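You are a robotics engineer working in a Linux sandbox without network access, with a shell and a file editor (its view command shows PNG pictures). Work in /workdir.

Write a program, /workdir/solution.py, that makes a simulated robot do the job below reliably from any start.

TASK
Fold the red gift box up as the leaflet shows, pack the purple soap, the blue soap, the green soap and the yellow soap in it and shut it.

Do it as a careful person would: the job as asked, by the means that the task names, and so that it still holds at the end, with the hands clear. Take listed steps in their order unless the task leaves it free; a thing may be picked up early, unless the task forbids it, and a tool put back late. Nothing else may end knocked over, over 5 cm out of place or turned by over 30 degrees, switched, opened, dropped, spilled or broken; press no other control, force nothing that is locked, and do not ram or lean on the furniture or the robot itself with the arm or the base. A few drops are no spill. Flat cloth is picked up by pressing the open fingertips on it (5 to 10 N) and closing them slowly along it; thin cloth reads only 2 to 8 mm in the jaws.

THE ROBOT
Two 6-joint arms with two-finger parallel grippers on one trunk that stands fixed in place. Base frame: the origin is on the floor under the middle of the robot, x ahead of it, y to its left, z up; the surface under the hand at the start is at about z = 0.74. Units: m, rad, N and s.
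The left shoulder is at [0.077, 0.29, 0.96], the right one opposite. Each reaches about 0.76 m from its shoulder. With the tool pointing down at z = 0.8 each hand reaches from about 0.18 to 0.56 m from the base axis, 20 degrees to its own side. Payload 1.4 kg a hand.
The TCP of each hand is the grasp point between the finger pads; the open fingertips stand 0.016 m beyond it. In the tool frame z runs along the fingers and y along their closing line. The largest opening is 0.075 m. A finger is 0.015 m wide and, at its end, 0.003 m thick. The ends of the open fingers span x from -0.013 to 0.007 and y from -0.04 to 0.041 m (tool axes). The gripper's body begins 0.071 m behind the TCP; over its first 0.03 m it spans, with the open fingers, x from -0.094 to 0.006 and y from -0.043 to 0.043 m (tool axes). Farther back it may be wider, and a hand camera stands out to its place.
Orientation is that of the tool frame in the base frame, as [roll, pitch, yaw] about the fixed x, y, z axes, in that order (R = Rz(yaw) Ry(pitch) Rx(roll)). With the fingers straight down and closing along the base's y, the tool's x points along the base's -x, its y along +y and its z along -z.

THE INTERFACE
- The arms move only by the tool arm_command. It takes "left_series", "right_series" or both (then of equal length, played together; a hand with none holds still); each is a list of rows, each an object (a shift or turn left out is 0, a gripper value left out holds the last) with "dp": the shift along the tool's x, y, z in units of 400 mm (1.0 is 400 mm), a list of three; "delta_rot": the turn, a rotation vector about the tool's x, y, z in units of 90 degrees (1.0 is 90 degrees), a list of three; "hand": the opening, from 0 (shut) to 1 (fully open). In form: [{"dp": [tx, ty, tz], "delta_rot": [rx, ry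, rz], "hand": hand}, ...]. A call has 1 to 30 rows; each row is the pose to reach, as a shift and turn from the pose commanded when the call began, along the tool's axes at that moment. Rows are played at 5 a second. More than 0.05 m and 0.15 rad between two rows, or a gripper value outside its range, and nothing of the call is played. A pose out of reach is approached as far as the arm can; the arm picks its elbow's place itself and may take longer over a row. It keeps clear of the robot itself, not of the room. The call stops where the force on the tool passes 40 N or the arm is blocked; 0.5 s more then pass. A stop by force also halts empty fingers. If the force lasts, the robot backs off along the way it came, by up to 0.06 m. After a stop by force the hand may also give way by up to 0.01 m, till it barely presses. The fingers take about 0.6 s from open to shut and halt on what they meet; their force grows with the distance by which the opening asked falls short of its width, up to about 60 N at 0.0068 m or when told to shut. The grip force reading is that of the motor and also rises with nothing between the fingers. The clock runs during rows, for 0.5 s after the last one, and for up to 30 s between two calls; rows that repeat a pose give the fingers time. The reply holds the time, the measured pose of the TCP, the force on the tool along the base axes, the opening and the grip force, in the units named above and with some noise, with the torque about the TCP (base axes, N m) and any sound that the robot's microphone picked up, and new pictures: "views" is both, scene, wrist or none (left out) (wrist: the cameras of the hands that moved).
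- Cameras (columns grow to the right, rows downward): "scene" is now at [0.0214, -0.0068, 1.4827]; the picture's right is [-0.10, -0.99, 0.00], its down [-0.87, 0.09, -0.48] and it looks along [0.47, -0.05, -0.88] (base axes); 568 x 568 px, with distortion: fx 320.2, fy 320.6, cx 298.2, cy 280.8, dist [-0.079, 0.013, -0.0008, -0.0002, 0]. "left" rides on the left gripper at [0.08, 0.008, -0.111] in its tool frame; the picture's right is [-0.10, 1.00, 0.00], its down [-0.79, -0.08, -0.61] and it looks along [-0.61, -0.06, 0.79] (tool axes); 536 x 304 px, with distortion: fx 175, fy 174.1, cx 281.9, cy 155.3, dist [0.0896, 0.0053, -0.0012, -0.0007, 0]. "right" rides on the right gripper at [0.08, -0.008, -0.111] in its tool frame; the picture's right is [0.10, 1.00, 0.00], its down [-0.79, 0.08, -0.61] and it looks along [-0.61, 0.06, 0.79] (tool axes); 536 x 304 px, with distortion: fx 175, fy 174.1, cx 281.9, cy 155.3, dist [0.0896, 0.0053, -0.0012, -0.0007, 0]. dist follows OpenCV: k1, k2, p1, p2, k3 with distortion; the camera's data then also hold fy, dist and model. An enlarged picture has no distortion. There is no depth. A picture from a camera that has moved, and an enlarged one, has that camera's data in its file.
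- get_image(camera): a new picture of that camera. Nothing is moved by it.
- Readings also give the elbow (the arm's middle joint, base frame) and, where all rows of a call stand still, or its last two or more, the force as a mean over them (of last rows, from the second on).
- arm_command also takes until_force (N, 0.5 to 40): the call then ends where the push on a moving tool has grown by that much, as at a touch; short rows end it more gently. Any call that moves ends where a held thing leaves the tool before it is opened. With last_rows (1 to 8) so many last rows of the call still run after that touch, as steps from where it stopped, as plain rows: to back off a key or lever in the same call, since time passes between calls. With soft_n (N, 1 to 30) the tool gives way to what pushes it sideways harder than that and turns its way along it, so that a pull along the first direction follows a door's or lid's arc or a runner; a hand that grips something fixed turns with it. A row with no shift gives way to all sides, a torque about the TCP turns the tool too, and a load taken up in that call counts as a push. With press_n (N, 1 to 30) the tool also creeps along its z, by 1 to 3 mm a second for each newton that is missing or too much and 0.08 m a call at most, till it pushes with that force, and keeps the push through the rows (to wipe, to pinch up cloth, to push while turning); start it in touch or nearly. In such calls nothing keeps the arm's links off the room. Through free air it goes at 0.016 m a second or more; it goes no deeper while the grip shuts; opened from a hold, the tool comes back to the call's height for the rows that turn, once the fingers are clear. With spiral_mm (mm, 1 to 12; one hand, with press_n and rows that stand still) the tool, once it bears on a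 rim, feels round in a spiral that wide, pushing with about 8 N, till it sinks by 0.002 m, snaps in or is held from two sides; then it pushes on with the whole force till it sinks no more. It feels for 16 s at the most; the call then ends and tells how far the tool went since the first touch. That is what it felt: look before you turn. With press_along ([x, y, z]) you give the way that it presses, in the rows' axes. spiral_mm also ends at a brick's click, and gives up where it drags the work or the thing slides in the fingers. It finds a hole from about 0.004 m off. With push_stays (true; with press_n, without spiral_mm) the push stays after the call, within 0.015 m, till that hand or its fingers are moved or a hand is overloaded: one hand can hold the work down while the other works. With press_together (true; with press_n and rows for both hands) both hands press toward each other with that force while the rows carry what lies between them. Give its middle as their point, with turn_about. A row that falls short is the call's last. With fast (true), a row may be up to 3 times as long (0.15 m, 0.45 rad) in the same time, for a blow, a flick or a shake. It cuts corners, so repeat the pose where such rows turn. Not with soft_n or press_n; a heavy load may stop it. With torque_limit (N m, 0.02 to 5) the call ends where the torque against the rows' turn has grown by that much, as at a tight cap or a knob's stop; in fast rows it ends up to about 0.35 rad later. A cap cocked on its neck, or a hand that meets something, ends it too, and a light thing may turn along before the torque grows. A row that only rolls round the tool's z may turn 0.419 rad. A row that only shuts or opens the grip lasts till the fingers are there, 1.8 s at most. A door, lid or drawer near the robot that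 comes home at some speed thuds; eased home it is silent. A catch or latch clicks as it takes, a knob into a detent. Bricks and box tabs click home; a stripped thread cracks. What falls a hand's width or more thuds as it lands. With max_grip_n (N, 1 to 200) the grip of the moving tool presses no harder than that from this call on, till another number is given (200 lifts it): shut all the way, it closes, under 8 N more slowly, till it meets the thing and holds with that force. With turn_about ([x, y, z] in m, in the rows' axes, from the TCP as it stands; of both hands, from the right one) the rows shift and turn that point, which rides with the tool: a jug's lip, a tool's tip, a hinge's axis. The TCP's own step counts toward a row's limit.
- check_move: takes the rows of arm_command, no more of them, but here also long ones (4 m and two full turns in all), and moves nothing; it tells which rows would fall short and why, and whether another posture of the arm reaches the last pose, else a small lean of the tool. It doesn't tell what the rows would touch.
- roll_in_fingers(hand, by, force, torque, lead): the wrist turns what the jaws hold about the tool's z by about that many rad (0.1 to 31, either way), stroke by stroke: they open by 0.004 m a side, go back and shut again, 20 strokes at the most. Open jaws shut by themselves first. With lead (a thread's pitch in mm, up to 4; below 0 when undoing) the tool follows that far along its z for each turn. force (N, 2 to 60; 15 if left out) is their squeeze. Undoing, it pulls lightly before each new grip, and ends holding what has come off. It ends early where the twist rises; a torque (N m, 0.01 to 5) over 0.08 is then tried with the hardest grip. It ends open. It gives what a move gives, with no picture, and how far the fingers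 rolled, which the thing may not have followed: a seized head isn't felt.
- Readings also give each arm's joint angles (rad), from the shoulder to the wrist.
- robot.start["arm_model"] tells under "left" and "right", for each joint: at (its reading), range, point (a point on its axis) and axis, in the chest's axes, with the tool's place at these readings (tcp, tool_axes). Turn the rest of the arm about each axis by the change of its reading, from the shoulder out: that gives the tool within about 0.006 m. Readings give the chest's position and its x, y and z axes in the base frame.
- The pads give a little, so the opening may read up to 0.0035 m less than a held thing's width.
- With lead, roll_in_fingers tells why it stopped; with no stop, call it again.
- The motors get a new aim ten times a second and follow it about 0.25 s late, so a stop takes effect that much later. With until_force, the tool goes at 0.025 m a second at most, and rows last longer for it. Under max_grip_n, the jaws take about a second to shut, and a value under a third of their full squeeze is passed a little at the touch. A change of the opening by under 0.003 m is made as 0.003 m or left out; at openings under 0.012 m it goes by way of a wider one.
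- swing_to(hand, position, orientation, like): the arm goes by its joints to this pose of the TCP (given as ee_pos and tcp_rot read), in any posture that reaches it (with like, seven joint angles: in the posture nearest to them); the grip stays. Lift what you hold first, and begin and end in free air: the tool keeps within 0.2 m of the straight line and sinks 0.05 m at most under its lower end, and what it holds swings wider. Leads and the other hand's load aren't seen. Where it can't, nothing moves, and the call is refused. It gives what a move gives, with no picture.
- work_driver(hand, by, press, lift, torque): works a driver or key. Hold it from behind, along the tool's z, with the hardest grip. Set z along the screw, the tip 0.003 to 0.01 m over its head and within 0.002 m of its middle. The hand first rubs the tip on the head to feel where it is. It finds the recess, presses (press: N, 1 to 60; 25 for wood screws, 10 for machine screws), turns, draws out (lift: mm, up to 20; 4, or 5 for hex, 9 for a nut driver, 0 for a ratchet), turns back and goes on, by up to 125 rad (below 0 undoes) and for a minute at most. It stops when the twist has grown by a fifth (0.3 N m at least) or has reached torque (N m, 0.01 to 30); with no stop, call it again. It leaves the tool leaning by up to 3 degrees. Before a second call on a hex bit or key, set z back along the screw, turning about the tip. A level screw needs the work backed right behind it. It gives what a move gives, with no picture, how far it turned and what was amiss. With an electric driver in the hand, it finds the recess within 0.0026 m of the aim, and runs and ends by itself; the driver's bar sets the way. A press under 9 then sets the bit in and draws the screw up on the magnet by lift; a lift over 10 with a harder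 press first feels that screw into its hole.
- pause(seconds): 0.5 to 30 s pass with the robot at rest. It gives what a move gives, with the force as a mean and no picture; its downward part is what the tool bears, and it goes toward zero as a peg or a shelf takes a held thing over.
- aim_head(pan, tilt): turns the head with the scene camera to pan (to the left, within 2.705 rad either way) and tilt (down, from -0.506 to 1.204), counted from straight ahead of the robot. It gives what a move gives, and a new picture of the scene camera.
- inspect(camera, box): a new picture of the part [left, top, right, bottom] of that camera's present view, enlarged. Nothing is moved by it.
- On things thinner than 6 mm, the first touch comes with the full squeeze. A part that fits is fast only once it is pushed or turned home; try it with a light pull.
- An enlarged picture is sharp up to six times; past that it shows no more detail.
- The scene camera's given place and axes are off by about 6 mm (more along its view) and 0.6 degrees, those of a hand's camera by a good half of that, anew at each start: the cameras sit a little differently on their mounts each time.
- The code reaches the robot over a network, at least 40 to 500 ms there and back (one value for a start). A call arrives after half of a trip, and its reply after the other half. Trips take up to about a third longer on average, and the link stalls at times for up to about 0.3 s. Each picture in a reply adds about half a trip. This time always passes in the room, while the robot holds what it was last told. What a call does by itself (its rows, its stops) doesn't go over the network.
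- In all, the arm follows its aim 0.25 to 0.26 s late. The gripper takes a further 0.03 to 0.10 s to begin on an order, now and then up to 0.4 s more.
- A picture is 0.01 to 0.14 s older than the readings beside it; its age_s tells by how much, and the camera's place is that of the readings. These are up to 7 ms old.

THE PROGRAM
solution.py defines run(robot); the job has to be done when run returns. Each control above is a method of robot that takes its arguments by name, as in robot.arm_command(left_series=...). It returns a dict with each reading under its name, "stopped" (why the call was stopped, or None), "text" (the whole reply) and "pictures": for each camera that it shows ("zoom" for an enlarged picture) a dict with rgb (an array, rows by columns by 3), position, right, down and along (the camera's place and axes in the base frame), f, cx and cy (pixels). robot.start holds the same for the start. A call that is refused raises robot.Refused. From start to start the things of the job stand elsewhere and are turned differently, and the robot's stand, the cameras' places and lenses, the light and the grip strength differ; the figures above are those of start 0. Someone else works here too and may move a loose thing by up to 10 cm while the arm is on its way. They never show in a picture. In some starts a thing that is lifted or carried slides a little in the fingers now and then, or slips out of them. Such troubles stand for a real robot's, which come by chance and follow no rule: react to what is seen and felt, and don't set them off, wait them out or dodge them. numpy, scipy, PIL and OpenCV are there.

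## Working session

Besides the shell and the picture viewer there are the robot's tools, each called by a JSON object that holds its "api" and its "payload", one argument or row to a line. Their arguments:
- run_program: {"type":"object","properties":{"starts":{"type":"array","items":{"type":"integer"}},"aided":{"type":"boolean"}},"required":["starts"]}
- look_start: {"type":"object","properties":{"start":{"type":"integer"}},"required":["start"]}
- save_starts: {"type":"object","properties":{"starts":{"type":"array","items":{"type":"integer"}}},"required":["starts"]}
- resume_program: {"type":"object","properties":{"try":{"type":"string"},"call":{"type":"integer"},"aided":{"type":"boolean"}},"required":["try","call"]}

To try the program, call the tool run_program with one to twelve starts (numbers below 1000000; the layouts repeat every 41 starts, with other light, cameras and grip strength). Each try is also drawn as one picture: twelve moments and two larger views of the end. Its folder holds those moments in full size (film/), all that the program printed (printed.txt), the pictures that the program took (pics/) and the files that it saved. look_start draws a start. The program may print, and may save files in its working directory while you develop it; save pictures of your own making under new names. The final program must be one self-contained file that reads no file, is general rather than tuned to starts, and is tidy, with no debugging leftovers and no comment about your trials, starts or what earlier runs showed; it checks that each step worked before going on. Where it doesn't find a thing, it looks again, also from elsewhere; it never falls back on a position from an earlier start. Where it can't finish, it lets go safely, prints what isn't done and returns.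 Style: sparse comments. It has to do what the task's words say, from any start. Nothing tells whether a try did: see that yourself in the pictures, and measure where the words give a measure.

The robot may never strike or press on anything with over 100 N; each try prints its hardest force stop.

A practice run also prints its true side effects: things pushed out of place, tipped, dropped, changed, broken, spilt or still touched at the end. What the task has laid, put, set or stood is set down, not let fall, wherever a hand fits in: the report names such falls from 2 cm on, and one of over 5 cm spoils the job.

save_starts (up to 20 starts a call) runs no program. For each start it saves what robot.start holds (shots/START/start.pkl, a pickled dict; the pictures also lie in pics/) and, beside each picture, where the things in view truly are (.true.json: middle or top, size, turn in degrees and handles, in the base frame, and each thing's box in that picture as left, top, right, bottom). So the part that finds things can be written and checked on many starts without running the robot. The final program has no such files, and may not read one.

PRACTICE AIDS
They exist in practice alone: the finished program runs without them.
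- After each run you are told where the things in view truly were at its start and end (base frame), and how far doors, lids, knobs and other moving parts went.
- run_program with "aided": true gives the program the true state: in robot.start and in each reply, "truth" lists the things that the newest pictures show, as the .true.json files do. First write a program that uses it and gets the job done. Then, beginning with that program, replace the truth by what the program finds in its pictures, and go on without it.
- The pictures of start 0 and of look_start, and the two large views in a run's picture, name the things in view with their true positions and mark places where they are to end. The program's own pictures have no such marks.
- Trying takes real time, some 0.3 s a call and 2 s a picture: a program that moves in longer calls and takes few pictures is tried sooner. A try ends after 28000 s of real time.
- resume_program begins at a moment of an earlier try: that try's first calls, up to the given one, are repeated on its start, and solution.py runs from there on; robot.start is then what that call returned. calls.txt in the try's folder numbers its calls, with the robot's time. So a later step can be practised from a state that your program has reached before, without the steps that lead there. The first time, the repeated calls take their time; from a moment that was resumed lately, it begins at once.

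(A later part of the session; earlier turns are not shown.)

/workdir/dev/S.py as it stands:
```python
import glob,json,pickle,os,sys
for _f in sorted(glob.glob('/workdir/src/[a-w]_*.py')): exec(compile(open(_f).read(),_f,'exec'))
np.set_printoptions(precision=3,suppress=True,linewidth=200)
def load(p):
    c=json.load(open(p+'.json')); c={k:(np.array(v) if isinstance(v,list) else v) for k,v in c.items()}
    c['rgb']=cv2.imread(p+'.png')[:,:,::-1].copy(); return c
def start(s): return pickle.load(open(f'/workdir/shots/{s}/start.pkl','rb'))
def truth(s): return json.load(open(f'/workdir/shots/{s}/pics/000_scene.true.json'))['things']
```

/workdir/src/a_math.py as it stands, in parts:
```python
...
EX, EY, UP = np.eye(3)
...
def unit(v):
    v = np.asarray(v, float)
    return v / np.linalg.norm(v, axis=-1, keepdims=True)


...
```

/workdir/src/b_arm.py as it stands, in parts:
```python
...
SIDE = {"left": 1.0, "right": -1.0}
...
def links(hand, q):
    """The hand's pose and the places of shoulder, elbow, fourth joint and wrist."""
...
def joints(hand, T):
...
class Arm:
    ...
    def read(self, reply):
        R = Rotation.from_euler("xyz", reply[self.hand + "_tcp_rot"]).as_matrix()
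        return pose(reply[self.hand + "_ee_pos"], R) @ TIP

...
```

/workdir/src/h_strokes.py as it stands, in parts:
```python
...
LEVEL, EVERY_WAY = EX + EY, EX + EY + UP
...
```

{"api": "run_program", "payload": {
  "starts": [26,3,4,16,0,9],
  "aided": true
}}

```text
start 26: the program ran to its end; ended at 558 s after 287 calls; force stops 3, the hardest at 49 N; side effects: none; picture: runs/073_start26/film.png
truly, at the start (base frame, m): red gift box middle [0.345, 0.168, 0.741], turned 169.0 degrees; soap middle [0.288, 0.456, 0.75], turned -57.0 degrees; red gift box inside top [0.345, 0.166, 0.743], turned 169.0 degrees; soap middle [0.395, 0.471, 0.75], turned 144.0 degrees; soap middle [0.395, 0.575, 0.75], turned -58.0 degrees; soap middle [0.527, 0.494, 0.75], turned -169.0 degrees; red gift box back wall middle [0.325, 0.059, 0.741], turned to -0.0 degrees (shut 90.0, open 0.0); red gift box lid middle [0.305, -0.045, 0.741], turned to 0.0 degrees (shut 90.0, open 0.0); red gift box right back ear middle [0.211, 0.081, 0.741], turned to 0.0 degrees (shut 90.0, open 0.0); red gift box right lid wing middle [0.201, -0.028, 0.741], turned to 0.0 degrees (shut 90.0, open 0.0); red gift box left lid wing middle [0.408, -0.068, 0.741], turned to 0.0 degrees (shut 90.0, open 0.0); red gift box lid flap middle [0.286, -0.144, 0.741], turned to 0.0 degrees (shut 90.0, open 0.0); red gift box right side middle [0.231, 0.189, 0.741], turned to 0.0 degrees (shut 90.0, open 0.0); red gift box left back ear middle [0.438, 0.038, 0.741], turned to 0.0 degrees (shut 90.0, open 0.0); red gift box left side middle [0.459, 0.146, 0.741], turned to 0.0 degrees (shut 90.0, open 0.0); red gift box front wall middle [0.366, 0.276, 0.741], turned to -0.0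 degrees (shut 90.0, open 0.0)
truly, at the end (base frame, m): red gift box middle [0.375, -0.059, 0.741], turned 169.0 degrees; soap middle [0.288, 0.456, 0.75], turned -57.0 degrees; red gift box inside top [0.374, -0.061, 0.743], turned 169.0 degrees; soap middle [0.395, 0.471, 0.75], turned 144.0 degrees; soap middle [0.395, 0.575, 0.75], turned -58.0 degrees; soap middle [0.527, 0.494, 0.75], turned -169.0 degrees; red gift box lid flap middle [0.312, -0.37, 0.742], turned to 0.0 degrees (shut 90.0, open 0.0); red gift box right lid wing middle [0.228, -0.253, 0.742], turned to 0.0 degrees (shut 90.0, open 0.0); red gift box lid middle [0.332, -0.271, 0.742], turned to -0.4 degrees (shut 90.0, open 0.0); red gift box left lid wing middle [0.435, -0.295, 0.742], turned to 0.1 degrees (shut 90.0, open 0.0); red gift box right back ear middle [0.248, -0.14, 0.765], turned to -38.7 degrees (shut 90.0, open 0.0); red gift box back wall middle [0.353, -0.168, 0.742], turned to 0.3 degrees (shut 90.0, open 0.0)
truly, parts that move: red gift box back wall turns from 90 (shut) to 0 (open) degrees: -0 at the start, -0.2 to 0.5 on the way, 0.3 at the end; red gift box lid turns from 90 (shut) to 0 (open) degrees: 0 at the start, -0.4 to 0.2 on the way, -0.4 at the end; red gift box right back ear turns from 90 (shut) to 0 (open) degrees: 0 at the start, -77.5 to 0.3 on the way, -38.7 at the end; red gift box right lid wing turns from 90 (shut) to 0 (open) degrees: 0 at the start, 0 to 0 on the way, 0 at the end; red gift box left lid wing turns from 90 (shut) to 0 (open) degrees: 0 at the start, 0 to 0.1 on the way, 0.1 at the end; red gift box lid flap turns from 90 (shut) to 0 (open) degrees: 0 at the start, 0 to 0 on the way, 0 at the end; red gift box right side turns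 from 90 (shut) to 0 (open) degrees: 0 at the start, 0 to 160.8 on the way, 89.8 at the end; red gift box left back ear turns from 90 (shut) to 0 (open) degrees: 0 at the start, -76 to 0.3 on the way, -37.6 at the end
cal7/7 dra dra dra dra side+L !94:stop=91 side-R=90 fe+L=77 tow fe-L=77 frontL !178:stop=0,0,-0 frontL !190:stop=0,0,-0 frontL !202:stop=0,0,-0 frontL=40,15,2 frontL=89,85,94 DONE | n=287 clock=557 t=667

start 3: the program ran to its end; ended at 568 s after 323 calls; force stops 0; side effects: none; picture: runs/073_start3/film.png
truly, at the start (base frame, m): red gift box middle [0.348, -0.137, 0.741], turned 138.0 degrees; soap middle [0.435, 0.138, 0.75], turned 17.0 degrees; red gift box inside top [0.347, -0.138, 0.743], turned 138.0 degrees; soap middle [0.589, 0.2, 0.75], turned -35.0 degrees; soap middle [0.651, -0.002, 0.75], turned 58.0 degrees; soap middle [0.754, 0.157, 0.75], turned -9.0 degrees; red gift box right side middle [0.263, -0.059, 0.741], turned to 0.0 degrees (shut 90.0, open 0.0); red gift box back wall middle [0.274, -0.219, 0.741], turned to -0.0 degrees (shut 90.0, open 0.0); red gift box right front ear middle [0.338, 0.024, 0.741], turned to -0.0 degrees (shut 90.0, open 0.0); red gift box front wall middle [0.423, -0.055, 0.741], turned to -0.0 degrees (shut 90.0, open 0.0); red gift box right back ear middle [0.189, -0.141, 0.741], turned to 0.0 degrees (shut 90.0, open 0.0); red gift box wall top middle [0.441, -0.035, 0.741], turned to -0.0 degrees (shut 90.0, open 0.0); red gift box left side middle [0.434, -0.215, 0.741], turned to 0.0 degrees (shut 90.0, open 0.0); red gift box inner wall middle [0.459, -0.015, 0.741], turned to 0.0 degrees (shut 90.0, open 0.0); red gift box left back ear middle [0.36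, -0.296, 0.741], turned to 0.0 degrees (shut 90.0, open 0.0); red gift box left front ear middle [0.509, -0.132, 0.741], turned to -0.0 degrees (shut 90.0, open 0.0)
truly, at the end (base frame, m): red gift box middle [0.375, 0.027, 0.741], turned 158.0 degrees; soap middle [0.592, 0.3, 0.75], turned 120.0 degrees; red gift box inside top [0.374, 0.026, 0.743], turned 158.0 degrees; soap middle [0.589, 0.2, 0.75], turned -35.0 degrees; soap middle [0.661, -0.074, 0.75], turned 0.0 degrees; soap middle [0.754, 0.157, 0.75], turned -9.0 degrees; red gift box lid flap middle [0.254, -0.266, 0.742], turned to 0.0 degrees (shut 90.0, open 0.0); gift box leaflet middle [0.504, -0.326, 0.875], turned -135.0 degrees; red gift box left lid wing middle [0.389, -0.216, 0.742], turned to 0.0 degrees (shut 90.0, open 0.0); red gift box lid middle [0.292, -0.172, 0.742], turned to -0.4 degrees (shut 90.0, open 0.0); red gift box right front ear middle [0.35, 0.13, 0.766], turned to 87.1 degrees (shut 90.0, open 0.0); red gift box right lid wing middle [0.194, -0.135, 0.742], turned to 0.0 degrees (shut 90.0, open 0.0); red gift box wall top middle [0.419, 0.135, 0.782], turned to 57.1 degrees (shut 90.0, open 0.0); red gift box inner wall middle [0.412, 0.116, 0.799], turned to 35.1 degrees (shut 90.0, open 0.0); red gift box front wall middle [0.414, 0.122, 0.76], turned to 50.6 degrees (shut 90.0, open 0.0); red gift box left back ear middle [0.434, -0.111, 0.765], turned to -35.1 degrees (shut 90.0, open 0.0)
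truly, parts that move: red gift box right side turns from 90 (shut) to 0 (open) degrees: 0 at the start, 0 to 161 on the way, 89.7 at the end; red gift box back wall turns from 90 (shut) to 0 (open) degrees: -0 at the start, -0 to 0.4 on the way, 0.3 at the end; red gift box right front ear turns from 90 (shut) to 0 (open) degrees: -0 at the start, -78.5 to 146.7 on the way, 87.1 at the end; red gift box front wall turns from 90 (shut) to 0 (open) degrees: -0 at the start, -0 to 89.9 on the way, 50.6 at the end; red gift box right back ear turns from 90 (shut) to 0 (open) degrees: 0 at the start, -78.4 to 0.5 on the way, -39.4 at the end; red gift box wall top turns from 90 (shut) to 0 (open) degrees: -0 at the start, -0.4 to 96.9 on the way, 57.1 at the end; red gift box left side turns from 90 (shut) to 0 (open) degrees: 0 at the start, 0 to 159.5 on the way, 88.4 at the end; red gift box inner wall turns from 90 (shut) to 0 (open) degrees: 0 at the start, -0.3 to 61.9 on the way, 35.1 at the end
cal7/6 pkL(12) pkR(7) dra dra side+L=90 tow side-R=86 tow fe+L=77 fe-L=77 frontL=0,-0,-0 frontL=0,-0,-0 frontL=34,30,3 frontL=51,57,35 DONE | n=323 clock=568 t=763

start 4: the program ran to its end; ended at 382 s after 158 calls; force stops 5, the hardest at 46 N; side effects: none; picture: runs/073_start4/film.png
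truly, at the start (base frame, m): red gift box middle [0.257, -0.073, 0.741], turned 144.0 degrees; soap middle [0.489, 0.233, 0.75], turned 8.0 degrees; red gift box inside top [0.256, -0.074, 0.743], turned 144.0 degrees; soap middle [0.685, 0.133, 0.75], turned 94.0 degrees; soap middle [0.411, 0.116, 0.75], turned 142.0 degrees; soap middle [0.547, 0.054, 0.75], turned 4.0 degrees; red gift box back wall middle [0.193, -0.163, 0.741], turned to -0.0 degrees (shut 90.0, open 0.0); red gift box left side middle [0.351, -0.14, 0.741], turned to 0.0 degrees (shut 90.0, open 0.0); red gift box right front ear middle [0.23, 0.086, 0.741], turned to -0.0 degrees (shut 90.0, open 0.0); red gift box right side middle [0.164, -0.005, 0.741], turned to 0.0 degrees (shut 90.0, open 0.0); red gift box front wall middle [0.322, 0.017, 0.741], turned to -0.0 degrees (shut 90.0, open 0.0); red gift box inner wall middle [0.354, 0.061, 0.741], turned to 0.0 degrees (shut 90.0, open 0.0); red gift box wall top middle [0.338, 0.039, 0.741], turned to -0.0 degrees (shut 90.0, open 0.0); red gift box left back ear middle [0.286, -0.23, 0.741], turned to 0.0 degrees (shut 90.0, open 0.0); red gift box left front ear middle [0.417, -0.049, 0.741], turned to -0.0 degrees (shut 90.0, open 0.0); red gift box lid middle [0.131, -0.248, 0.741], turned to 0.0 degrees (shut 90.0, open 0.0)
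truly, at the end (base frame, m): red gift box middle [0.353, -0.069, 0.741], turned 135.0 degrees; soap middle [0.621, 0.307, 0.75], turned -29.0 degrees; red gift box inside top [0.352, -0.07, 0.743], turned 135.0 degrees; soap middle [0.685, 0.133, 0.75], turned 94.0 degrees; soap middle [0.515, 0.309, 0.75], turned 179.0 degrees; soap middle [0.584, -0.041, 0.75], turned 0.0 degrees; red gift box lid flap middle [0.13, -0.294, 0.742], turned to 0.3 degrees (shut 90.0, open 0.0); red gift box left lid wing middle [0.274, -0.299, 0.742], turned to 0.4 degrees (shut 90.0, open 0.0); red gift box lid middle [0.201, -0.222, 0.742], turned to -0.2 degrees (shut 90.0, open 0.0); gift box leaflet middle [0.433, -0.326, 0.875], turned -135.0 degrees; red gift box right front ear middle [0.351, 0.092, 0.745], turned to 0.2 degrees (shut 90.0, open 0.0); red gift box left back ear middle [0.358, -0.228, 0.742], turned to 1.1 degrees (shut 90.0, open 0.0)
truly, parts that move: red gift box back wall turns from 90 (shut) to 0 (open) degrees: -0 at the start, -0.3 to 0.6 on the way, 0.2 at the end; red gift box left side turns from 90 (shut) to 0 (open) degrees: 0 at the start, 0 to 0.9 on the way, 0.9 at the end; red gift box right front ear turns from 90 (shut) to 0 (open) degrees: -0 at the start, -0 to 0.2 on the way, 0.2 at the end; red gift box right side turns from 90 (shut) to 0 (open) degrees: 0 at the start, 0 to 26.4 on the way, 7.2 at the end; red gift box front wall turns from 90 (shut) to 0 (open) degrees: -0 at the start, -0 to 0.3 on the way, 0.3 at the end; red gift box inner wall turns from 90 (shut) to 0 (open) degrees: 0 at the start, -0.1 to 0 on the way, -0.1 at the end; red gift box wall top turns from 90 (shut) to 0 (open) degrees: -0 at the start, -0.1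 to -0 on the way, -0.1 at the end; red gift box left back ear turns from 90 (shut) to 0 (open) degrees: 0 at the start, 0 to 1.1 on the way, 1.1 at the end
cal4/4 pkL(1) soapmoved80 pkL(70) pkR(2) pkL(3) dra dra dra side+L !93:stop=0 side+L !105:stop=0 side+L !118:stop=0 side+L !132:stop=1 side+L !153:stop=1 FAILED the side+ does not stay folded | n=158 clock=381 t=477

start 16: the program ran to its end; ended at 496 s after 306 calls; force stops 2, the hardest at 40 N; side effects: none; picture: runs/073_start16/film.png
truly, at the start (base frame, m): red gift box middle [0.293, -0.216, 0.741], turned 102.0 degrees; soap middle [0.503, -0.033, 0.75], turned -107.0 degrees; red gift box inside top [0.292, -0.216, 0.743], turned 102.0 degrees; soap middle [0.554, 0.113, 0.75], turned -79.0 degrees; soap middle [0.71, -0.16, 0.75], turned -39.0 degrees; soap middle [0.618, -0.057, 0.75], turned -87.0 degrees; red gift box front wall middle [0.402, -0.193, 0.741], turned to -0.0 degrees (shut 90.0, open 0.0); red gift box wall top middle [0.428, -0.187, 0.741], turned to -0.0 degrees (shut 90.0, open 0.0); red gift box left side middle [0.318, -0.329, 0.741], turned to 0.0 degrees (shut 90.0, open 0.0); red gift box right side middle [0.269, -0.103, 0.741], turned to 0.0 degrees (shut 90.0, open 0.0); red gift box inner wall middle [0.455, -0.181, 0.741], turned to -0.0 degrees (shut 90.0, open 0.0); red gift box left front ear middle [0.428, -0.305, 0.741], turned to -0.0 degrees (shut 90.0, open 0.0); red gift box back wall middle [0.185, -0.24, 0.741], turned to -0.0 degrees (shut 90.0, open 0.0); red gift box right front ear middle [0.379, -0.079, 0.741], turned to -0.0 degrees (shut 90.0, open 0.0); red gift box left back ear middle [0.21, -0.352, 0.741],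 turned to 0.0 degrees (shut 90.0, open 0.0); gift box leaflet middle [0.467, -0.432, 0.875], turned -135.0 degrees
truly, at the end (base frame, m): red gift box middle [0.303, -0.122, 0.741], turned 157.0 degrees; soap middle [0.566, 0.215, 0.75], turned -31.0 degrees; red gift box inside top [0.303, -0.123, 0.743], turned 157.0 degrees; soap middle [0.62, 0.126, 0.75], turned 29.0 degrees; soap middle [0.71, -0.16, 0.75], turned -39.0 degrees; soap middle [0.623, -0.114, 0.75], turned -149.0 degrees; red gift box lid flap middle [0.178, -0.414, 0.742], turned to 0.1 degrees (shut 90.0, open 0.0); red gift box lid middle [0.218, -0.321, 0.742], turned to -0.3 degrees (shut 90.0, open 0.0); red gift box left lid wing middle [0.314, -0.365, 0.742], turned to 0.1 degrees (shut 90.0, open 0.0); gift box leaflet middle [0.467, -0.432, 0.875], turned -135.0 degrees; red gift box back wall middle [0.26, -0.224, 0.742], turned to 0.2 degrees (shut 90.0, open 0.0); red gift box left back ear middle [0.359, -0.263, 0.763], turned to -24.8 degrees (shut 90.0, open 0.0); red gift box right front ear middle [0.242, 0.02, 0.763], turned to -37.4 degrees (shut 90.0, open 0.0); red gift box inner wall middle [0.368, 0.03, 0.742], turned to -0.5 degrees (shut 90.0, open 0.0); red gift box wall top middle [0.358, 0.005, 0.742], turned to -0.5 degrees (shut 90.0, open 0.0)
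truly, parts that move: red gift box front wall turns from 90 (shut) to 0 (open) degrees: -0 at the start, -0.3 to 8.8 on the way, 0.7 at the end; red gift box wall top turns from 90 (shut) to 0 (open) degrees: -0 at the start, -0.5 to 7.6 on the way, -0.5 at the end; red gift box left side turns from 90 (shut) to 0 (open) degrees: 0 at the start, -0.2 to 149.8 on the way, 80.9 at the end; red gift box right side turns from 90 (shut) to 0 (open) degrees: 0 at the start, 0 to 160.7 on the way, 82.4 at the end; red gift box inner wall turns from 90 (shut) to 0 (open) degrees: -0 at the start, -0.5 to 6.8 on the way, -0.5 at the end; red gift box left front ear turns from 90 (shut) to 0 (open) degrees: -0 at the start, -36.5 to 151.9 on the way, 72.2 at the end; red gift box back wall turns from 90 (shut) to 0 (open) degrees: -0 at the start, -0 to 0.3 on the way, 0.2 at the end; red gift box right front ear turns from 90 (shut) to 0 (open) degrees: -0 at the start, -77.2 to 0.2 on the way, -37.4 at the end
cal5/3 pkL(6) pkL(7) draw(108) pkR(2) dra dra !77:stop dra dra !86:stop side+L=0 side+L=86 side-R=80 fe+L=77 tow fe-L=77 frontL=40,-0,-0 frontL=89,-0,-0 DONE | n=306 clock=496 t=594

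start 0: the program ran to its end; ended at 745 s after 377 calls; force stops 9, the hardest at 51 N; side effects: none; picture: runs/073_start0/film.png
truly, at the start (base frame, m): red gift box middle [0.401, -0.169, 0.741], turned 145.0 degrees; soap middle [0.552, 0.159, 0.75], turned -144.0 degrees; red gift box inside top [0.4, -0.17, 0.743], turned 145.0 degrees; soap middle [0.399, 0.144, 0.75], turned 167.0 degrees; soap middle [0.341, 0.048, 0.75], turned -33.0 degrees; soap middle [0.546, 0.067, 0.75], turned -100.0 degrees; red gift box right side middle [0.307, -0.102, 0.741], turned to 0.0 degrees (shut 90.0, open 0.0); red gift box right back ear middle [0.243, -0.192, 0.741], turned to 0.0 degrees (shut 90.0, open 0.0); red gift box right front ear middle [0.372, -0.01, 0.741], turned to -0.0 degrees (shut 90.0, open 0.0); red gift box back wall middle [0.337, -0.259, 0.741], turned to -0.0 degrees (shut 90.0, open 0.0); red gift box right lid wing middle [0.188, -0.287, 0.741], turned to 0.0 degrees (shut 90.0, open 0.0); red gift box front wall middle [0.466, -0.079, 0.741], turned to -0.0 degrees (shut 90.0, open 0.0); red gift box inner wall middle [0.497, -0.035, 0.741], turned to -0.0 degrees (shut 90.0, open 0.0); red gift box wall top middle [0.481, -0.056, 0.741], turned to -0.0 degrees (shut 90.0, open 0.0); red gift box lid middle [0.276, -0.345, 0.741], turned to 0.0 degrees (shut 90.0, open 0.0); red gift box left side middle [0.496, -0.236, 0.741], turned to 0.0 degrees (shut 90.0, open 0.0)
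truly, at the end (base frame, m): red gift box middle [0.358, 0.099, 0.741], turned 179.0 degrees; soap middle [0.6, 0.171, 0.75], turned 180.0 degrees; red gift box inside top [0.358, 0.098, 0.743], turned 179.0 degrees; soap middle [0.418, -0.451, 0.75], turned -121.0 degrees; soap middle [0.495, -0.371, 0.75], turned -121.0 degrees; soap middle [0.494, -0.5, 0.75], turned 59.0 degrees; red gift box inner wall middle [0.359, 0.262, 0.753], turned to 1.9 degrees (shut 90.0, open 0.0); red gift box right front ear middle [0.292, 0.192, 0.769], turned to 71.6 degrees (shut 90.0, open 0.0); red gift box wall top middle [0.359, 0.237, 0.743], turned to 19.8 degrees (shut 90.0, open 0.0); red gift box front wall middle [0.359, 0.21, 0.742], turned to 0.1 degrees (shut 90.0, open 0.0); red gift box left front ear middle [0.425, 0.187, 0.769], turned to 79.0 degrees (shut 90.0, open 0.0); red gift box lid flap middle [0.354, -0.218, 0.742], turned to 0.0 degrees (shut 90.0, open 0.0); red gift box right side middle [0.263, 0.1, 0.766], turned to 83.3 degrees (shut 90.0, open 0.0); red gift box right lid wing middle [0.25, -0.119, 0.742], turned to -0.0 degrees (shut 90.0, open 0.0); red gift box left side middle [0.452, 0.098, 0.765], turned to 82.0 degrees (shut 90.0, open 0.0); red gift box lid middle [0.355, -0.117, 0.742], turned to -0.0 degrees (shut 90.0, open 0.0)
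truly, parts that move: red gift box right side turns from 90 (shut) to 0 (open) degrees: 0 at the start, 0 to 160.4 on the way, 83.3 at the end; red gift box right back ear turns from 90 (shut) to 0 (open) degrees: 0 at the start, -76.1 to 0.3 on the way, -36.4 at the end; red gift box right front ear turns from 90 (shut) to 0 (open) degrees: -0 at the start, -76.2 to 139.7 on the way, 71.6 at the end; red gift box back wall turns from 90 (shut) to 0 (open) degrees: -0 at the start, -0 to 0.6 on the way, 0 at the end; red gift box right lid wing turns from 90 (shut) to 0 (open) degrees: 0 at the start, 0 to 0 on the way, -0 at the end; red gift box front wall turns from 90 (shut) to 0 (open) degrees: -0 at the start, -0 to 15.6 on the way, 0.1 at the end; red gift box inner wall turns from 90 (shut) to 0 (open) degrees: -0 at the start, -0.2 to 15.1 on the way, 1.9 at the end; red gift box wall top turns from 90 (shut) to 0 (open) degrees: -0 at the start, -0.3 to 34.2 on the way, 19.8 at the end
cal8/8 pkR(4) pkR(2) pkR(1) pkL(6) dra !83:stop dra dra dra side+L !105:stop=0 side+L=0 side+L=86 tow tow boxmoved11 side-L !193:stop=0 side-L !204:stop=0 side-L=86 fe+L=72 fe-L=-35 tow fe-L=79 frontL !311:stop=0,-0,-0 frontL !322:stop=0,-0,-0 frontL !334:stop=0,-0,-0 frontL !362:stop=2,22,0 frontL !372:stop=0,20,2 FAILED the front does not stay folded | n=377 clock=744 t=848

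start 9: the program ran to its end; ended at 465 s after 307 calls; force stops 2, the hardest at 45 N; side effects: none; picture: runs/073_start9/film.png
truly, at the start (base frame, m): red gift box middle [0.312, -0.211, 0.741], turned 134.0 degrees; soap middle [0.439, -0.004, 0.75], turned 66.0 degrees; red gift box inside top [0.311, -0.213, 0.743], turned 134.0 degrees; soap middle [0.507, 0.053, 0.75], turned -39.0 degrees; soap middle [0.56, -0.1, 0.75], turned 132.0 degrees; soap middle [0.632, 0.061, 0.75], turned -78.0 degrees; red gift box front wall middle [0.392, -0.134, 0.741], turned to -0.0 degrees (shut 90.0, open 0.0); red gift box wall top middle [0.411, -0.115, 0.741], turned to -0.0 degrees (shut 90.0, open 0.0); red gift box inner wall middle [0.431, -0.096, 0.741], turned to 0.0 degrees (shut 90.0, open 0.0); red gift box left side middle [0.393, -0.294, 0.741], turned to 0.0 degrees (shut 90.0, open 0.0); red gift box left front ear middle [0.474, -0.216, 0.741], turned to -0.0 degrees (shut 90.0, open 0.0); red gift box right side middle [0.232, -0.128, 0.741], turned to 0.0 degrees (shut 90.0, open 0.0); red gift box right front ear middle [0.313, -0.05, 0.741], turned to -0.0 degrees (shut 90.0, open 0.0); red gift box back wall middle [0.233, -0.289, 0.741], turned to -0.0 degrees (shut 90.0, open 0.0); red gift box left back ear middle [0.314, -0.371, 0.741], turned to 0.0 degrees (shut 90.0, open 0.0); red gift box right back ear middle [0.153, -0.205, 0.741], turned to 0.0 degrees (shut 90.0, open 0.0)
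truly, at the end (base frame, m): red gift box middle [0.309, -0.109, 0.741], turned 157.0 degrees; soap middle [0.532, 0.181, 0.75], turned -150.0 degrees; red gift box inside top [0.309, -0.111, 0.743], turned 157.0 degrees; soap middle [0.622, -0.178, 0.75], turned 30.0 degrees; soap middle [0.674, -0.054, 0.75], turned -150.0 degrees; soap middle [0.656, 0.091, 0.75], turned -30.0 degrees; red gift box lid flap middle [0.187, -0.402, 0.742], turned to 0.1 degrees (shut 90.0, open 0.0); red gift box lid middle [0.226, -0.309, 0.742], turned to -0.3 degrees (shut 90.0, open 0.0); red gift box left lid wing middle [0.322, -0.353, 0.742], turned to 0.0 degrees (shut 90.0, open 0.0); gift box leaflet middle [0.432, -0.467, 0.875], turned -135.0 degrees; red gift box right back ear middle [0.17, -0.168, 0.764], turned to -23.6 degrees (shut 90.0, open 0.0); red gift box back wall middle [0.266, -0.211, 0.742], turned to 0.2 degrees (shut 90.0, open 0.0); red gift box inner wall middle [0.372, 0.04, 0.755], turned to 1.2 degrees (shut 90.0, open 0.0); red gift box right front ear middle [0.282, 0.001, 0.769], turned to 74.6 degrees (shut 90.0, open 0.0); red gift box left back ear middle [0.369, -0.249, 0.764], turned to -34.2 degrees (shut 90.0, open 0.0); red gift box wall top middle [0.362, 0.018, 0.743], turned to 25.1 degrees (shut 90.0, open 0.0)
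truly, parts that move: red gift box front wall turns from 90 (shut) to 0 (open) degrees: -0 at the start, -7.7 to 15.5 on the way, 0.1 at the end; red gift box wall top turns from 90 (shut) to 0 (open) degrees: -0 at the start, -0 to 53.3 on the way, 25.1 at the end; red gift box inner wall turns from 90 (shut) to 0 (open) degrees: 0 at the start, 0 to 16.7 on the way, 1.2 at the end; red gift box left side turns from 90 (shut) to 0 (open) degrees: 0 at the start, 0 to 158.8 on the way, 85.5 at the end; red gift box left front ear turns from 90 (shut) to 0 (open) degrees: -0 at the start, -68.7 to 153.7 on the way, 75.9 at the end; red gift box right side turns from 90 (shut) to 0 (open) degrees: 0 at the start, 0 to 152.4 on the way, 81.5 at the end; red gift box right front ear turns from 90 (shut) to 0 (open) degrees: -0 at the start, -42.9 to 147.3 on the way, 74.6 at the end; red gift box back wall turns from 90 (shut) to 0 (open) degrees: -0 at the start, -0.3 to 1.9 on the way, 0.2 at the end
cal7/4 pkL(5) pkR(7) pkR(8) pkL(6) side+L !94:stop=16 side+L=86 side-R=85 fe+L !184:stop=-0 fe+L=75 tow fe-L=79 frontL=40,15,1 frontL=89,25,1 DONE | n=307 clock=465 t=574
```

```bash
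cd /workdir; cat runs/073_start4/log.txt | cut -c1-230 | sed -n 1,125p
```

```text
soaps 4
cal left 4 [-0.8 -0.7 -0.1 -3.2 -1.2  0.2] [ 4.8 -1.4 -1.6] [-15.9  -1.9   0.4] res [np.float64(2.0), np.float64(0.3), np.float64(3.2), np.float64(0.5)]
cal right 4 [-0.8  0.6 -0.5 -0.9 -1.1 -0.8] [ 4.1 -0.6 -1.8] [-8.  -2.8  0.6] res [np.float64(0.8), np.float64(1.3), np.float64(0.6), np.float64(1.0)]
## cal4/4
plan [('side+', '145,310,9'), ('side-', '95,265,22'), ('fe+', '95,265,22'), ('fe-', '95,265,22'), ('front', '95,265,22'), ('inner', '95,265,22'), ('be-', '95,265,22'), ('be+', '145,355,11'), ('wing+', '145,355,11'), ('wing-', '170
CK 41 carry t=167 clock=77
  carry 2 left 109,373,7 -> 45,583,45 leans 0 0 tip 0
## pkL(1)
     off [-0.  1. -0.] -1
CK 50 carry t=210 clock=124
  carry 0 left 81,511,-127 -> 120,658,-165 leans 28 28 tip 0
## soapmoved80
## pkL(70)
     off [-13. -68.  -0.] 36
CK 55 carry t=218 clock=131
  carry 3 right 249,425,-131 -> 345,383,-135 leans 35 35 tip 0
## pkR(2)
     off [-1.  2. -0.] 0
CK 65 carry t=247 clock=159
  carry 0 left 125,588,-129 -> 120,658,-165 leans 28 28 tip 0
## pkL(3)
     off [ 2. -2. -0.] 1
CK 74 drag_blank t=267 clock=178
   drag_blank 133,130,9 -> 145,310,9
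  box 78 143,263,7 moved [ 7. 46.] -2.0 tilt 0 
CK 78 drag_blank t=285 clock=195
   drag_blank 143,263,7 -> 145,310,9
  box 82 144,293,7 moved [ 3. 16.] -2.0 tilt 0 
CK 82 drag_blank t=300 clock=206
   drag_blank 144,293,7 -> 145,310,9
  box 86 145,298,7 moved [ 2. 12.] -2.0 tilt 0 
CK 86 before side+ t=318 clock=219
  job side+ left z [-0.05  0.   -1.  ] x [0. 1. 0.] p [107.   0.] | pin [ -9. -14.] [ 0.55 -0.5  -0.67] from 0
     90 4  plan 0  w66 e[-1 2 2] L[0 0 0] x[0 0 0] F[1 -1 1] | e[0 3 -2] F[-1 -1 6]
     91 6 table plan 0  w66 e[3 -2 -2] L[0 0 -4] x[0 -1 1] F[-1 1 0] | e[0 2 -1] F[-1 -2 7]
     92 8 table plan 0  w66 e[4 -3 -1] L[0 0 -13] x[0 0 0] F[2 -2 13] | e[1 2 1] F[-1 -2 19]
  ! 93 stopped in row 5 (left hand): the force on the tool passed its limit at 42 N (the readings are from after the stop); the commanded pose is now the measured one
  box 98 146,298,7 moved [-1.  0.] 0.0 tilt 0 
CK 98 before side+ t=344 clock=243
  job side+ left z [-0.05  0.   -1.  ] x [0. 1. 0.] p [107.   0.] | pin [-34. -13.] [ 0.59 -0.29 -0.75] from 0
     102 4  plan 0  w66 e[1 -1 -4] L[0 0 0] x[0 0 0] F[0 -1 0] | e[0 5 -4] F[-3 -2 9]
     103 6 table plan 0  w66 e[1 -1 -5] L[0 0 -4] x[0 0 -1] F[5 -2 8] | e[0 5 -4] F[1 4 10]
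     104 8 table plan 0  w66 e[1 -1 -1] L[0 0 -13] x[0 0 0] F[9 -4 28] | e[0 4 1] F[-3 1 23]
  ! 105 stopped in row 5 (left hand): the force on the tool passed its limit at 46 N (the readings are from after the stop); the commanded pose is now the measured one
  box 110 144,296,8 moved [2. 2.] 1.0 tilt 0 
CK 110 before side+ t=372 clock=270
  job side+ left z [-0.04  0.17 -0.98] x [0.  1.  0.2] p [107.   0.] | pin [-21.  12.] [ 0.4  -0.57 -0.71] from 0
     114 4  plan 0  w66 e[-7 -3 -2] L[0 0 0] x[0 0 0] F[1 0 2] | e[0 1 -3] F[-2 1 12]
     115 4  plan 0  w66 e[-2 -1 -2] L[0 0 0] x[1 0 1] F[1 1 0] | e[0 1 -3] F[-1 1 12]
     116 6 table plan 0  w66 e[1 -2 -4] L[0 0 -4] x[1 0 1] F[1 0 1] | e[0 2 -3] F[2 2 12]
     117 8 table plan 0  w66 e[0 -3 -1] L[0 0 -13] x[0 0 0] F[10 -3 24] | e[1 2 0] F[-2 3 24]
  ! 118 stopped in row 5 (left hand): the force on the tool passed its limit at 46 N (the readings are from after the stop); the commanded pose is now the measured one
  box 123 143,294,8 moved [1. 2.] 0.0 tilt 0 
CK 123 before side+ t=402 clock=299
  job side+ left z [-0.04  0.34 -0.94] x [-0.  -0.9 -0.3] p [107.   0.] | pin [-12.   9.] [ 0.67 -0.41 -0.62] from 0
     127 4  plan 0  w66 e[-8 -5 -3] L[0 0 0] x[0 0 0] F[-1 0 1] | e[1 10 -4] F[2 4 11]
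     128 4  plan 0  w66 e[-4 -2 -3] L[0 0 0] x[1 1 2] F[1 1 0] | e[1 9 -3] F[0 3 12]
     129 4  plan 0  w66 e[0 0 -4] L[0 0 0] x[2 1 4] F[2 1 0] | e[1 9 -3] F[0 3 12]
     130 6 table plan 0  w66 e[1 -1 -3] L[0 0 -4] x[2 1 4] F[1 0 5] | e[1 9 -4] F[2 3 10]
     131 8 table plan 0  w65 e[2 -2 -1] L[0 0 -13] x[0 0 0] F[10 1 29] | e[1 8 0] F[-3 0 23]
  ! 132 stopped in row 5 (left hand): the force on the tool passed its limit at 46 N (the readings are from after the stop); the commanded pose is now the measured one
  box 137 198,201,0 moved [-55.  93.] -8.0 tilt 0 side+ 1 wing+ 1 be- 1
CK 137 before side+ t=437 clock=334
  job side+ left z [-0.05  0.   -1.  ] x [0. 1. 0.] p [107.   0.] | pin [ 7. 11.] [ 0.26 -0.7  -0.66] from 1
     142 4  plan 1  w66 e[-4 -1 -1] L[0 0 0] x[0 0 0] F[4 -1 7] | e[-3 2 -3] F[0 3 14]
     143 4  plan 1  w66 e[-4 0 -1] L[0 0 0] x[1 0 1] F[-1 -2 8] | e[-2 3 -3] F[-1 3 13]
     144 6 table plan 1  w66 e[-4 1 5] L[0 0 -4] x[1 0 2] F[-1 -3 22] | e[-2 2 -3] F[0 3 10]
     145 8 table plan 1  w66 e[-5 1 0] L[0 0 -13] x[0 0 0] F[0 -2 25] | e[-1 0 -1] F[-3 9 26]
     147 13  plan 1 true 1 d [0. 0.] w66 e[-1 1 0] L[-8 0 -19] x[0 0 0] F[6 -2 31] | e[1 3 -3] F[-6 6 27]
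     149 30  plan 27 true 26 d [0. 0.] w60 e[2 0 3] L[-8 0 -13] x[0 0 0] F[10 -1 20] | e[1 3 -3] F[-5 6 27]
     150 36  plan 7  w50 e[-4 -3 -3] L[0 0 0] x[0 0 0] F[0 0 1] | e[1 3 -3] F[-2 5 28]
     151 36  plan 7  w50 e[-1 -2 -4] L[0 0 0] x[1 0 2] F[-2 -1 -2] | e[1 3 -3] F[-3 5 28]
     152 38 table plan 7  w50 e[2 -1 -2] L[0 0 -5] x[1 1 1] F[1 -3 16] | e[0 1 -2] F[-2 8 29]
  ! 153 stopped in row 4 (right hand): the force on the tool passed its limit at 40 N (the readings are from after the stop); the commanded pose is now the measured one
  box 158 198,201,0 moved [0. 0.] 0.0 tilt 0 side+ 1? wing+ 1? be- 1
## FAILED the side+ does not stay folded
Traceback (most recent call last):
  File "solution.py", line 2018, in run
    try: MAIN(s); brief('DONE')
         ~~~~^^^
  File "solution.py", line 2066, in MAIN
    fold(s,list(places)[:6],jobs,places); checkpoint(s,'end')
    ~~~~^^^^^^^^^^^^^^^^^^^^^^^^^^^^^^^^
  File "solution.py", line 1894, in fold
    raise Failed(f"the {name} does not stay folded")
<run_path>.Failed: the side+ does not stay folded
```

```bash
cd /workdir && export OMP_NUM_THREADS=1 OPENBLAS_NUM_THREADS=1 && ls runs/073_start4 | head -30; head -c 600 runs/073_start4/calls.txt; cat > dev/t34.py <<'E'
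exec(open('/workdir/dev/S.py').read())
for run in sorted(glob.glob('runs/073*')):
    R=pickle.load(open(run+'/raw.pkl','rb'))
    for h in SIDE:
        X=[];Y=[]
        for r in R:
            d=r['h'][h]; qa,qr=joints(h,d['asked']),joints(h,d['read']); b=qa-qr
            T,sh,el,fo,wr=links(h,qr); F=-np.array(d['F'])
            if np.linalg.norm(b[:3])>0.1 or not np.any(b): continue
            # torque about joint 4 from its own deflection, so only the force is needed from the reading
            ac=np.cross(UP,unit(sh-[0.06,0.3*SIDE[h],0.96])); t4=b[3]*13.5
            t2=ac@np.cross(fo-sh,F)+t4; t3=ac@np.cross(fo-el,F)+t4; o=unit((sh-[0.06,0.3*SIDE[h],0])*LEVEL)
            X.append([t2,t3,(el-sh)@o,(fo-el)@o,(wr-fo)@o,(T[:3,3]-wr)@o]); Y.append(b[1:3])
        X,Y=np.array(X),np.array(Y); out=[]
        for j,cols in((0,[0,2,3]),(1,[1,3])):
            A=np.c_[X[:,cols],np.ones(len(X))]; c=np.linalg.lstsq(A,Y[:,j],rcond=None)[0]; out.append('j%d K %.0f sag(mrad) %s rms %.1f'%(j+2,1/c[0],(c[1:]*1e3).round(1),np.std(A@c-Y[:,j])*1e3))
        print(run[-7:],h,len(X),*out)
E
python dev/t34.py
```

```text
calls.txt
ck110.pkl
ck123.pkl
ck137.pkl
ck41.pkl
ck50.pkl
ck55.pkl
ck65.pkl
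ck74.pkl
ck78.pkl
ck82.pkl
ck86.pkl
ck98.pkl
film
film.png
log.txt
obs.pkl
pics
printed.txt
raw.pkl
solution.py
1 1.9 s arm_command
2 4.1 s arm_command
3 4.4 s get_image
4 4.9 s inspect
5 5.4 s inspect
6 7.7 s arm_command
7 8.1 s get_image
8 10.1 s arm_command
9 10.4 s get_image
10 13.2 s arm_command
11 13.6 s get_image
12 16.3 s arm_command
13 16.7 s get_image
14 22.7 s arm_command
15 23.1 s get_image
16 25.1 s arm_command
17 25.4 s get_image
18 27.4 s arm_command
19 27.8 s get_image
20 29.9 s arm_command
21 30.2 s get_image
22 34.4 s arm_command
23 37.0 s arm_command
24 37.4 s get_image
25 41.0 s arm_command
26 41.4 s get_image
27 44.7 s arm_command
28 45.1 s get_image
29 47.4 s arm_command
30 47.8 s _start0 left 102 j2 K 543 sag(mrad) [ 26.5 -29.5   3.7] rms 7.0 j3 K 294 sag(mrad) [-22.    1.4] rms 6.5
_start0 right 102 j2 K 516 sag(mrad) [ 348.8 -367.8   -5.4] rms 3.9 j3 K 1363 sag(mrad) [-104.6   26.5] rms 7.8
start16 left 108 j2 K 360 sag(mrad) [-65.7  16.8   2.1] rms 3.3 j3 K 371 sag(mrad) [ 71.4 -17.2] rms 6.4
start16 right 108 j2 K 419 sag(mrad) [ 32.6 102.1 -25.6] rms 2.7 j3 K 291 sag(mrad) [-22.3  -4.6] rms 3.8
start26 left 106 j2 K 360 sag(mrad) [ 93.7 -99.    6.2] rms 4.8 j3 K 801 sag(mrad) [ 31.1 -12.1] rms 7.9
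start26 right 106 j2 K 424 sag(mrad) [133.3 -48.8 -20.3] rms 4.1 j3 K 385 sag(mrad) [147.4 -26.5] rms 6.2
_start3 left 124 j2 K 368 sag(mrad) [-15.2  48.7  -7. ] rms 3.2 j3 K 404 sag(mrad) [-14.4   0.1] rms 5.1
_start3 right 124 j2 K 375 sag(mrad) [-36.2  38.7  -0.4] rms 2.3 j3 K 448 sag(mrad) [-2.1  0.4] rms 4.4
_start4 left 24 j2 K 495 sag(mrad) [ 233.9 -164.3   -9.1] rms 4.3 j3 K 463 sag(mrad) [-104.4   13.8] rms 4.1
_start4 right 24 j2 K 646 sag(mrad) [174.1  -5.  -33.8] rms 2.5 j3 K 210 sag(mrad) [-83.8   0.7] rms 4.3
_start9 left 107 j2 K 359 sag(mrad) [  4.4 -24.1   1.1] rms 4.9 j3 K 258 sag(mrad) [-69.9   9.1] rms 7.4
_start9 right 107 j2 K 379 sag(mrad) [ 49.  100.2 -27.9] rms 3.6 j3 K 381 sag(mrad) [-74.7   6.2] rms 4.7
```

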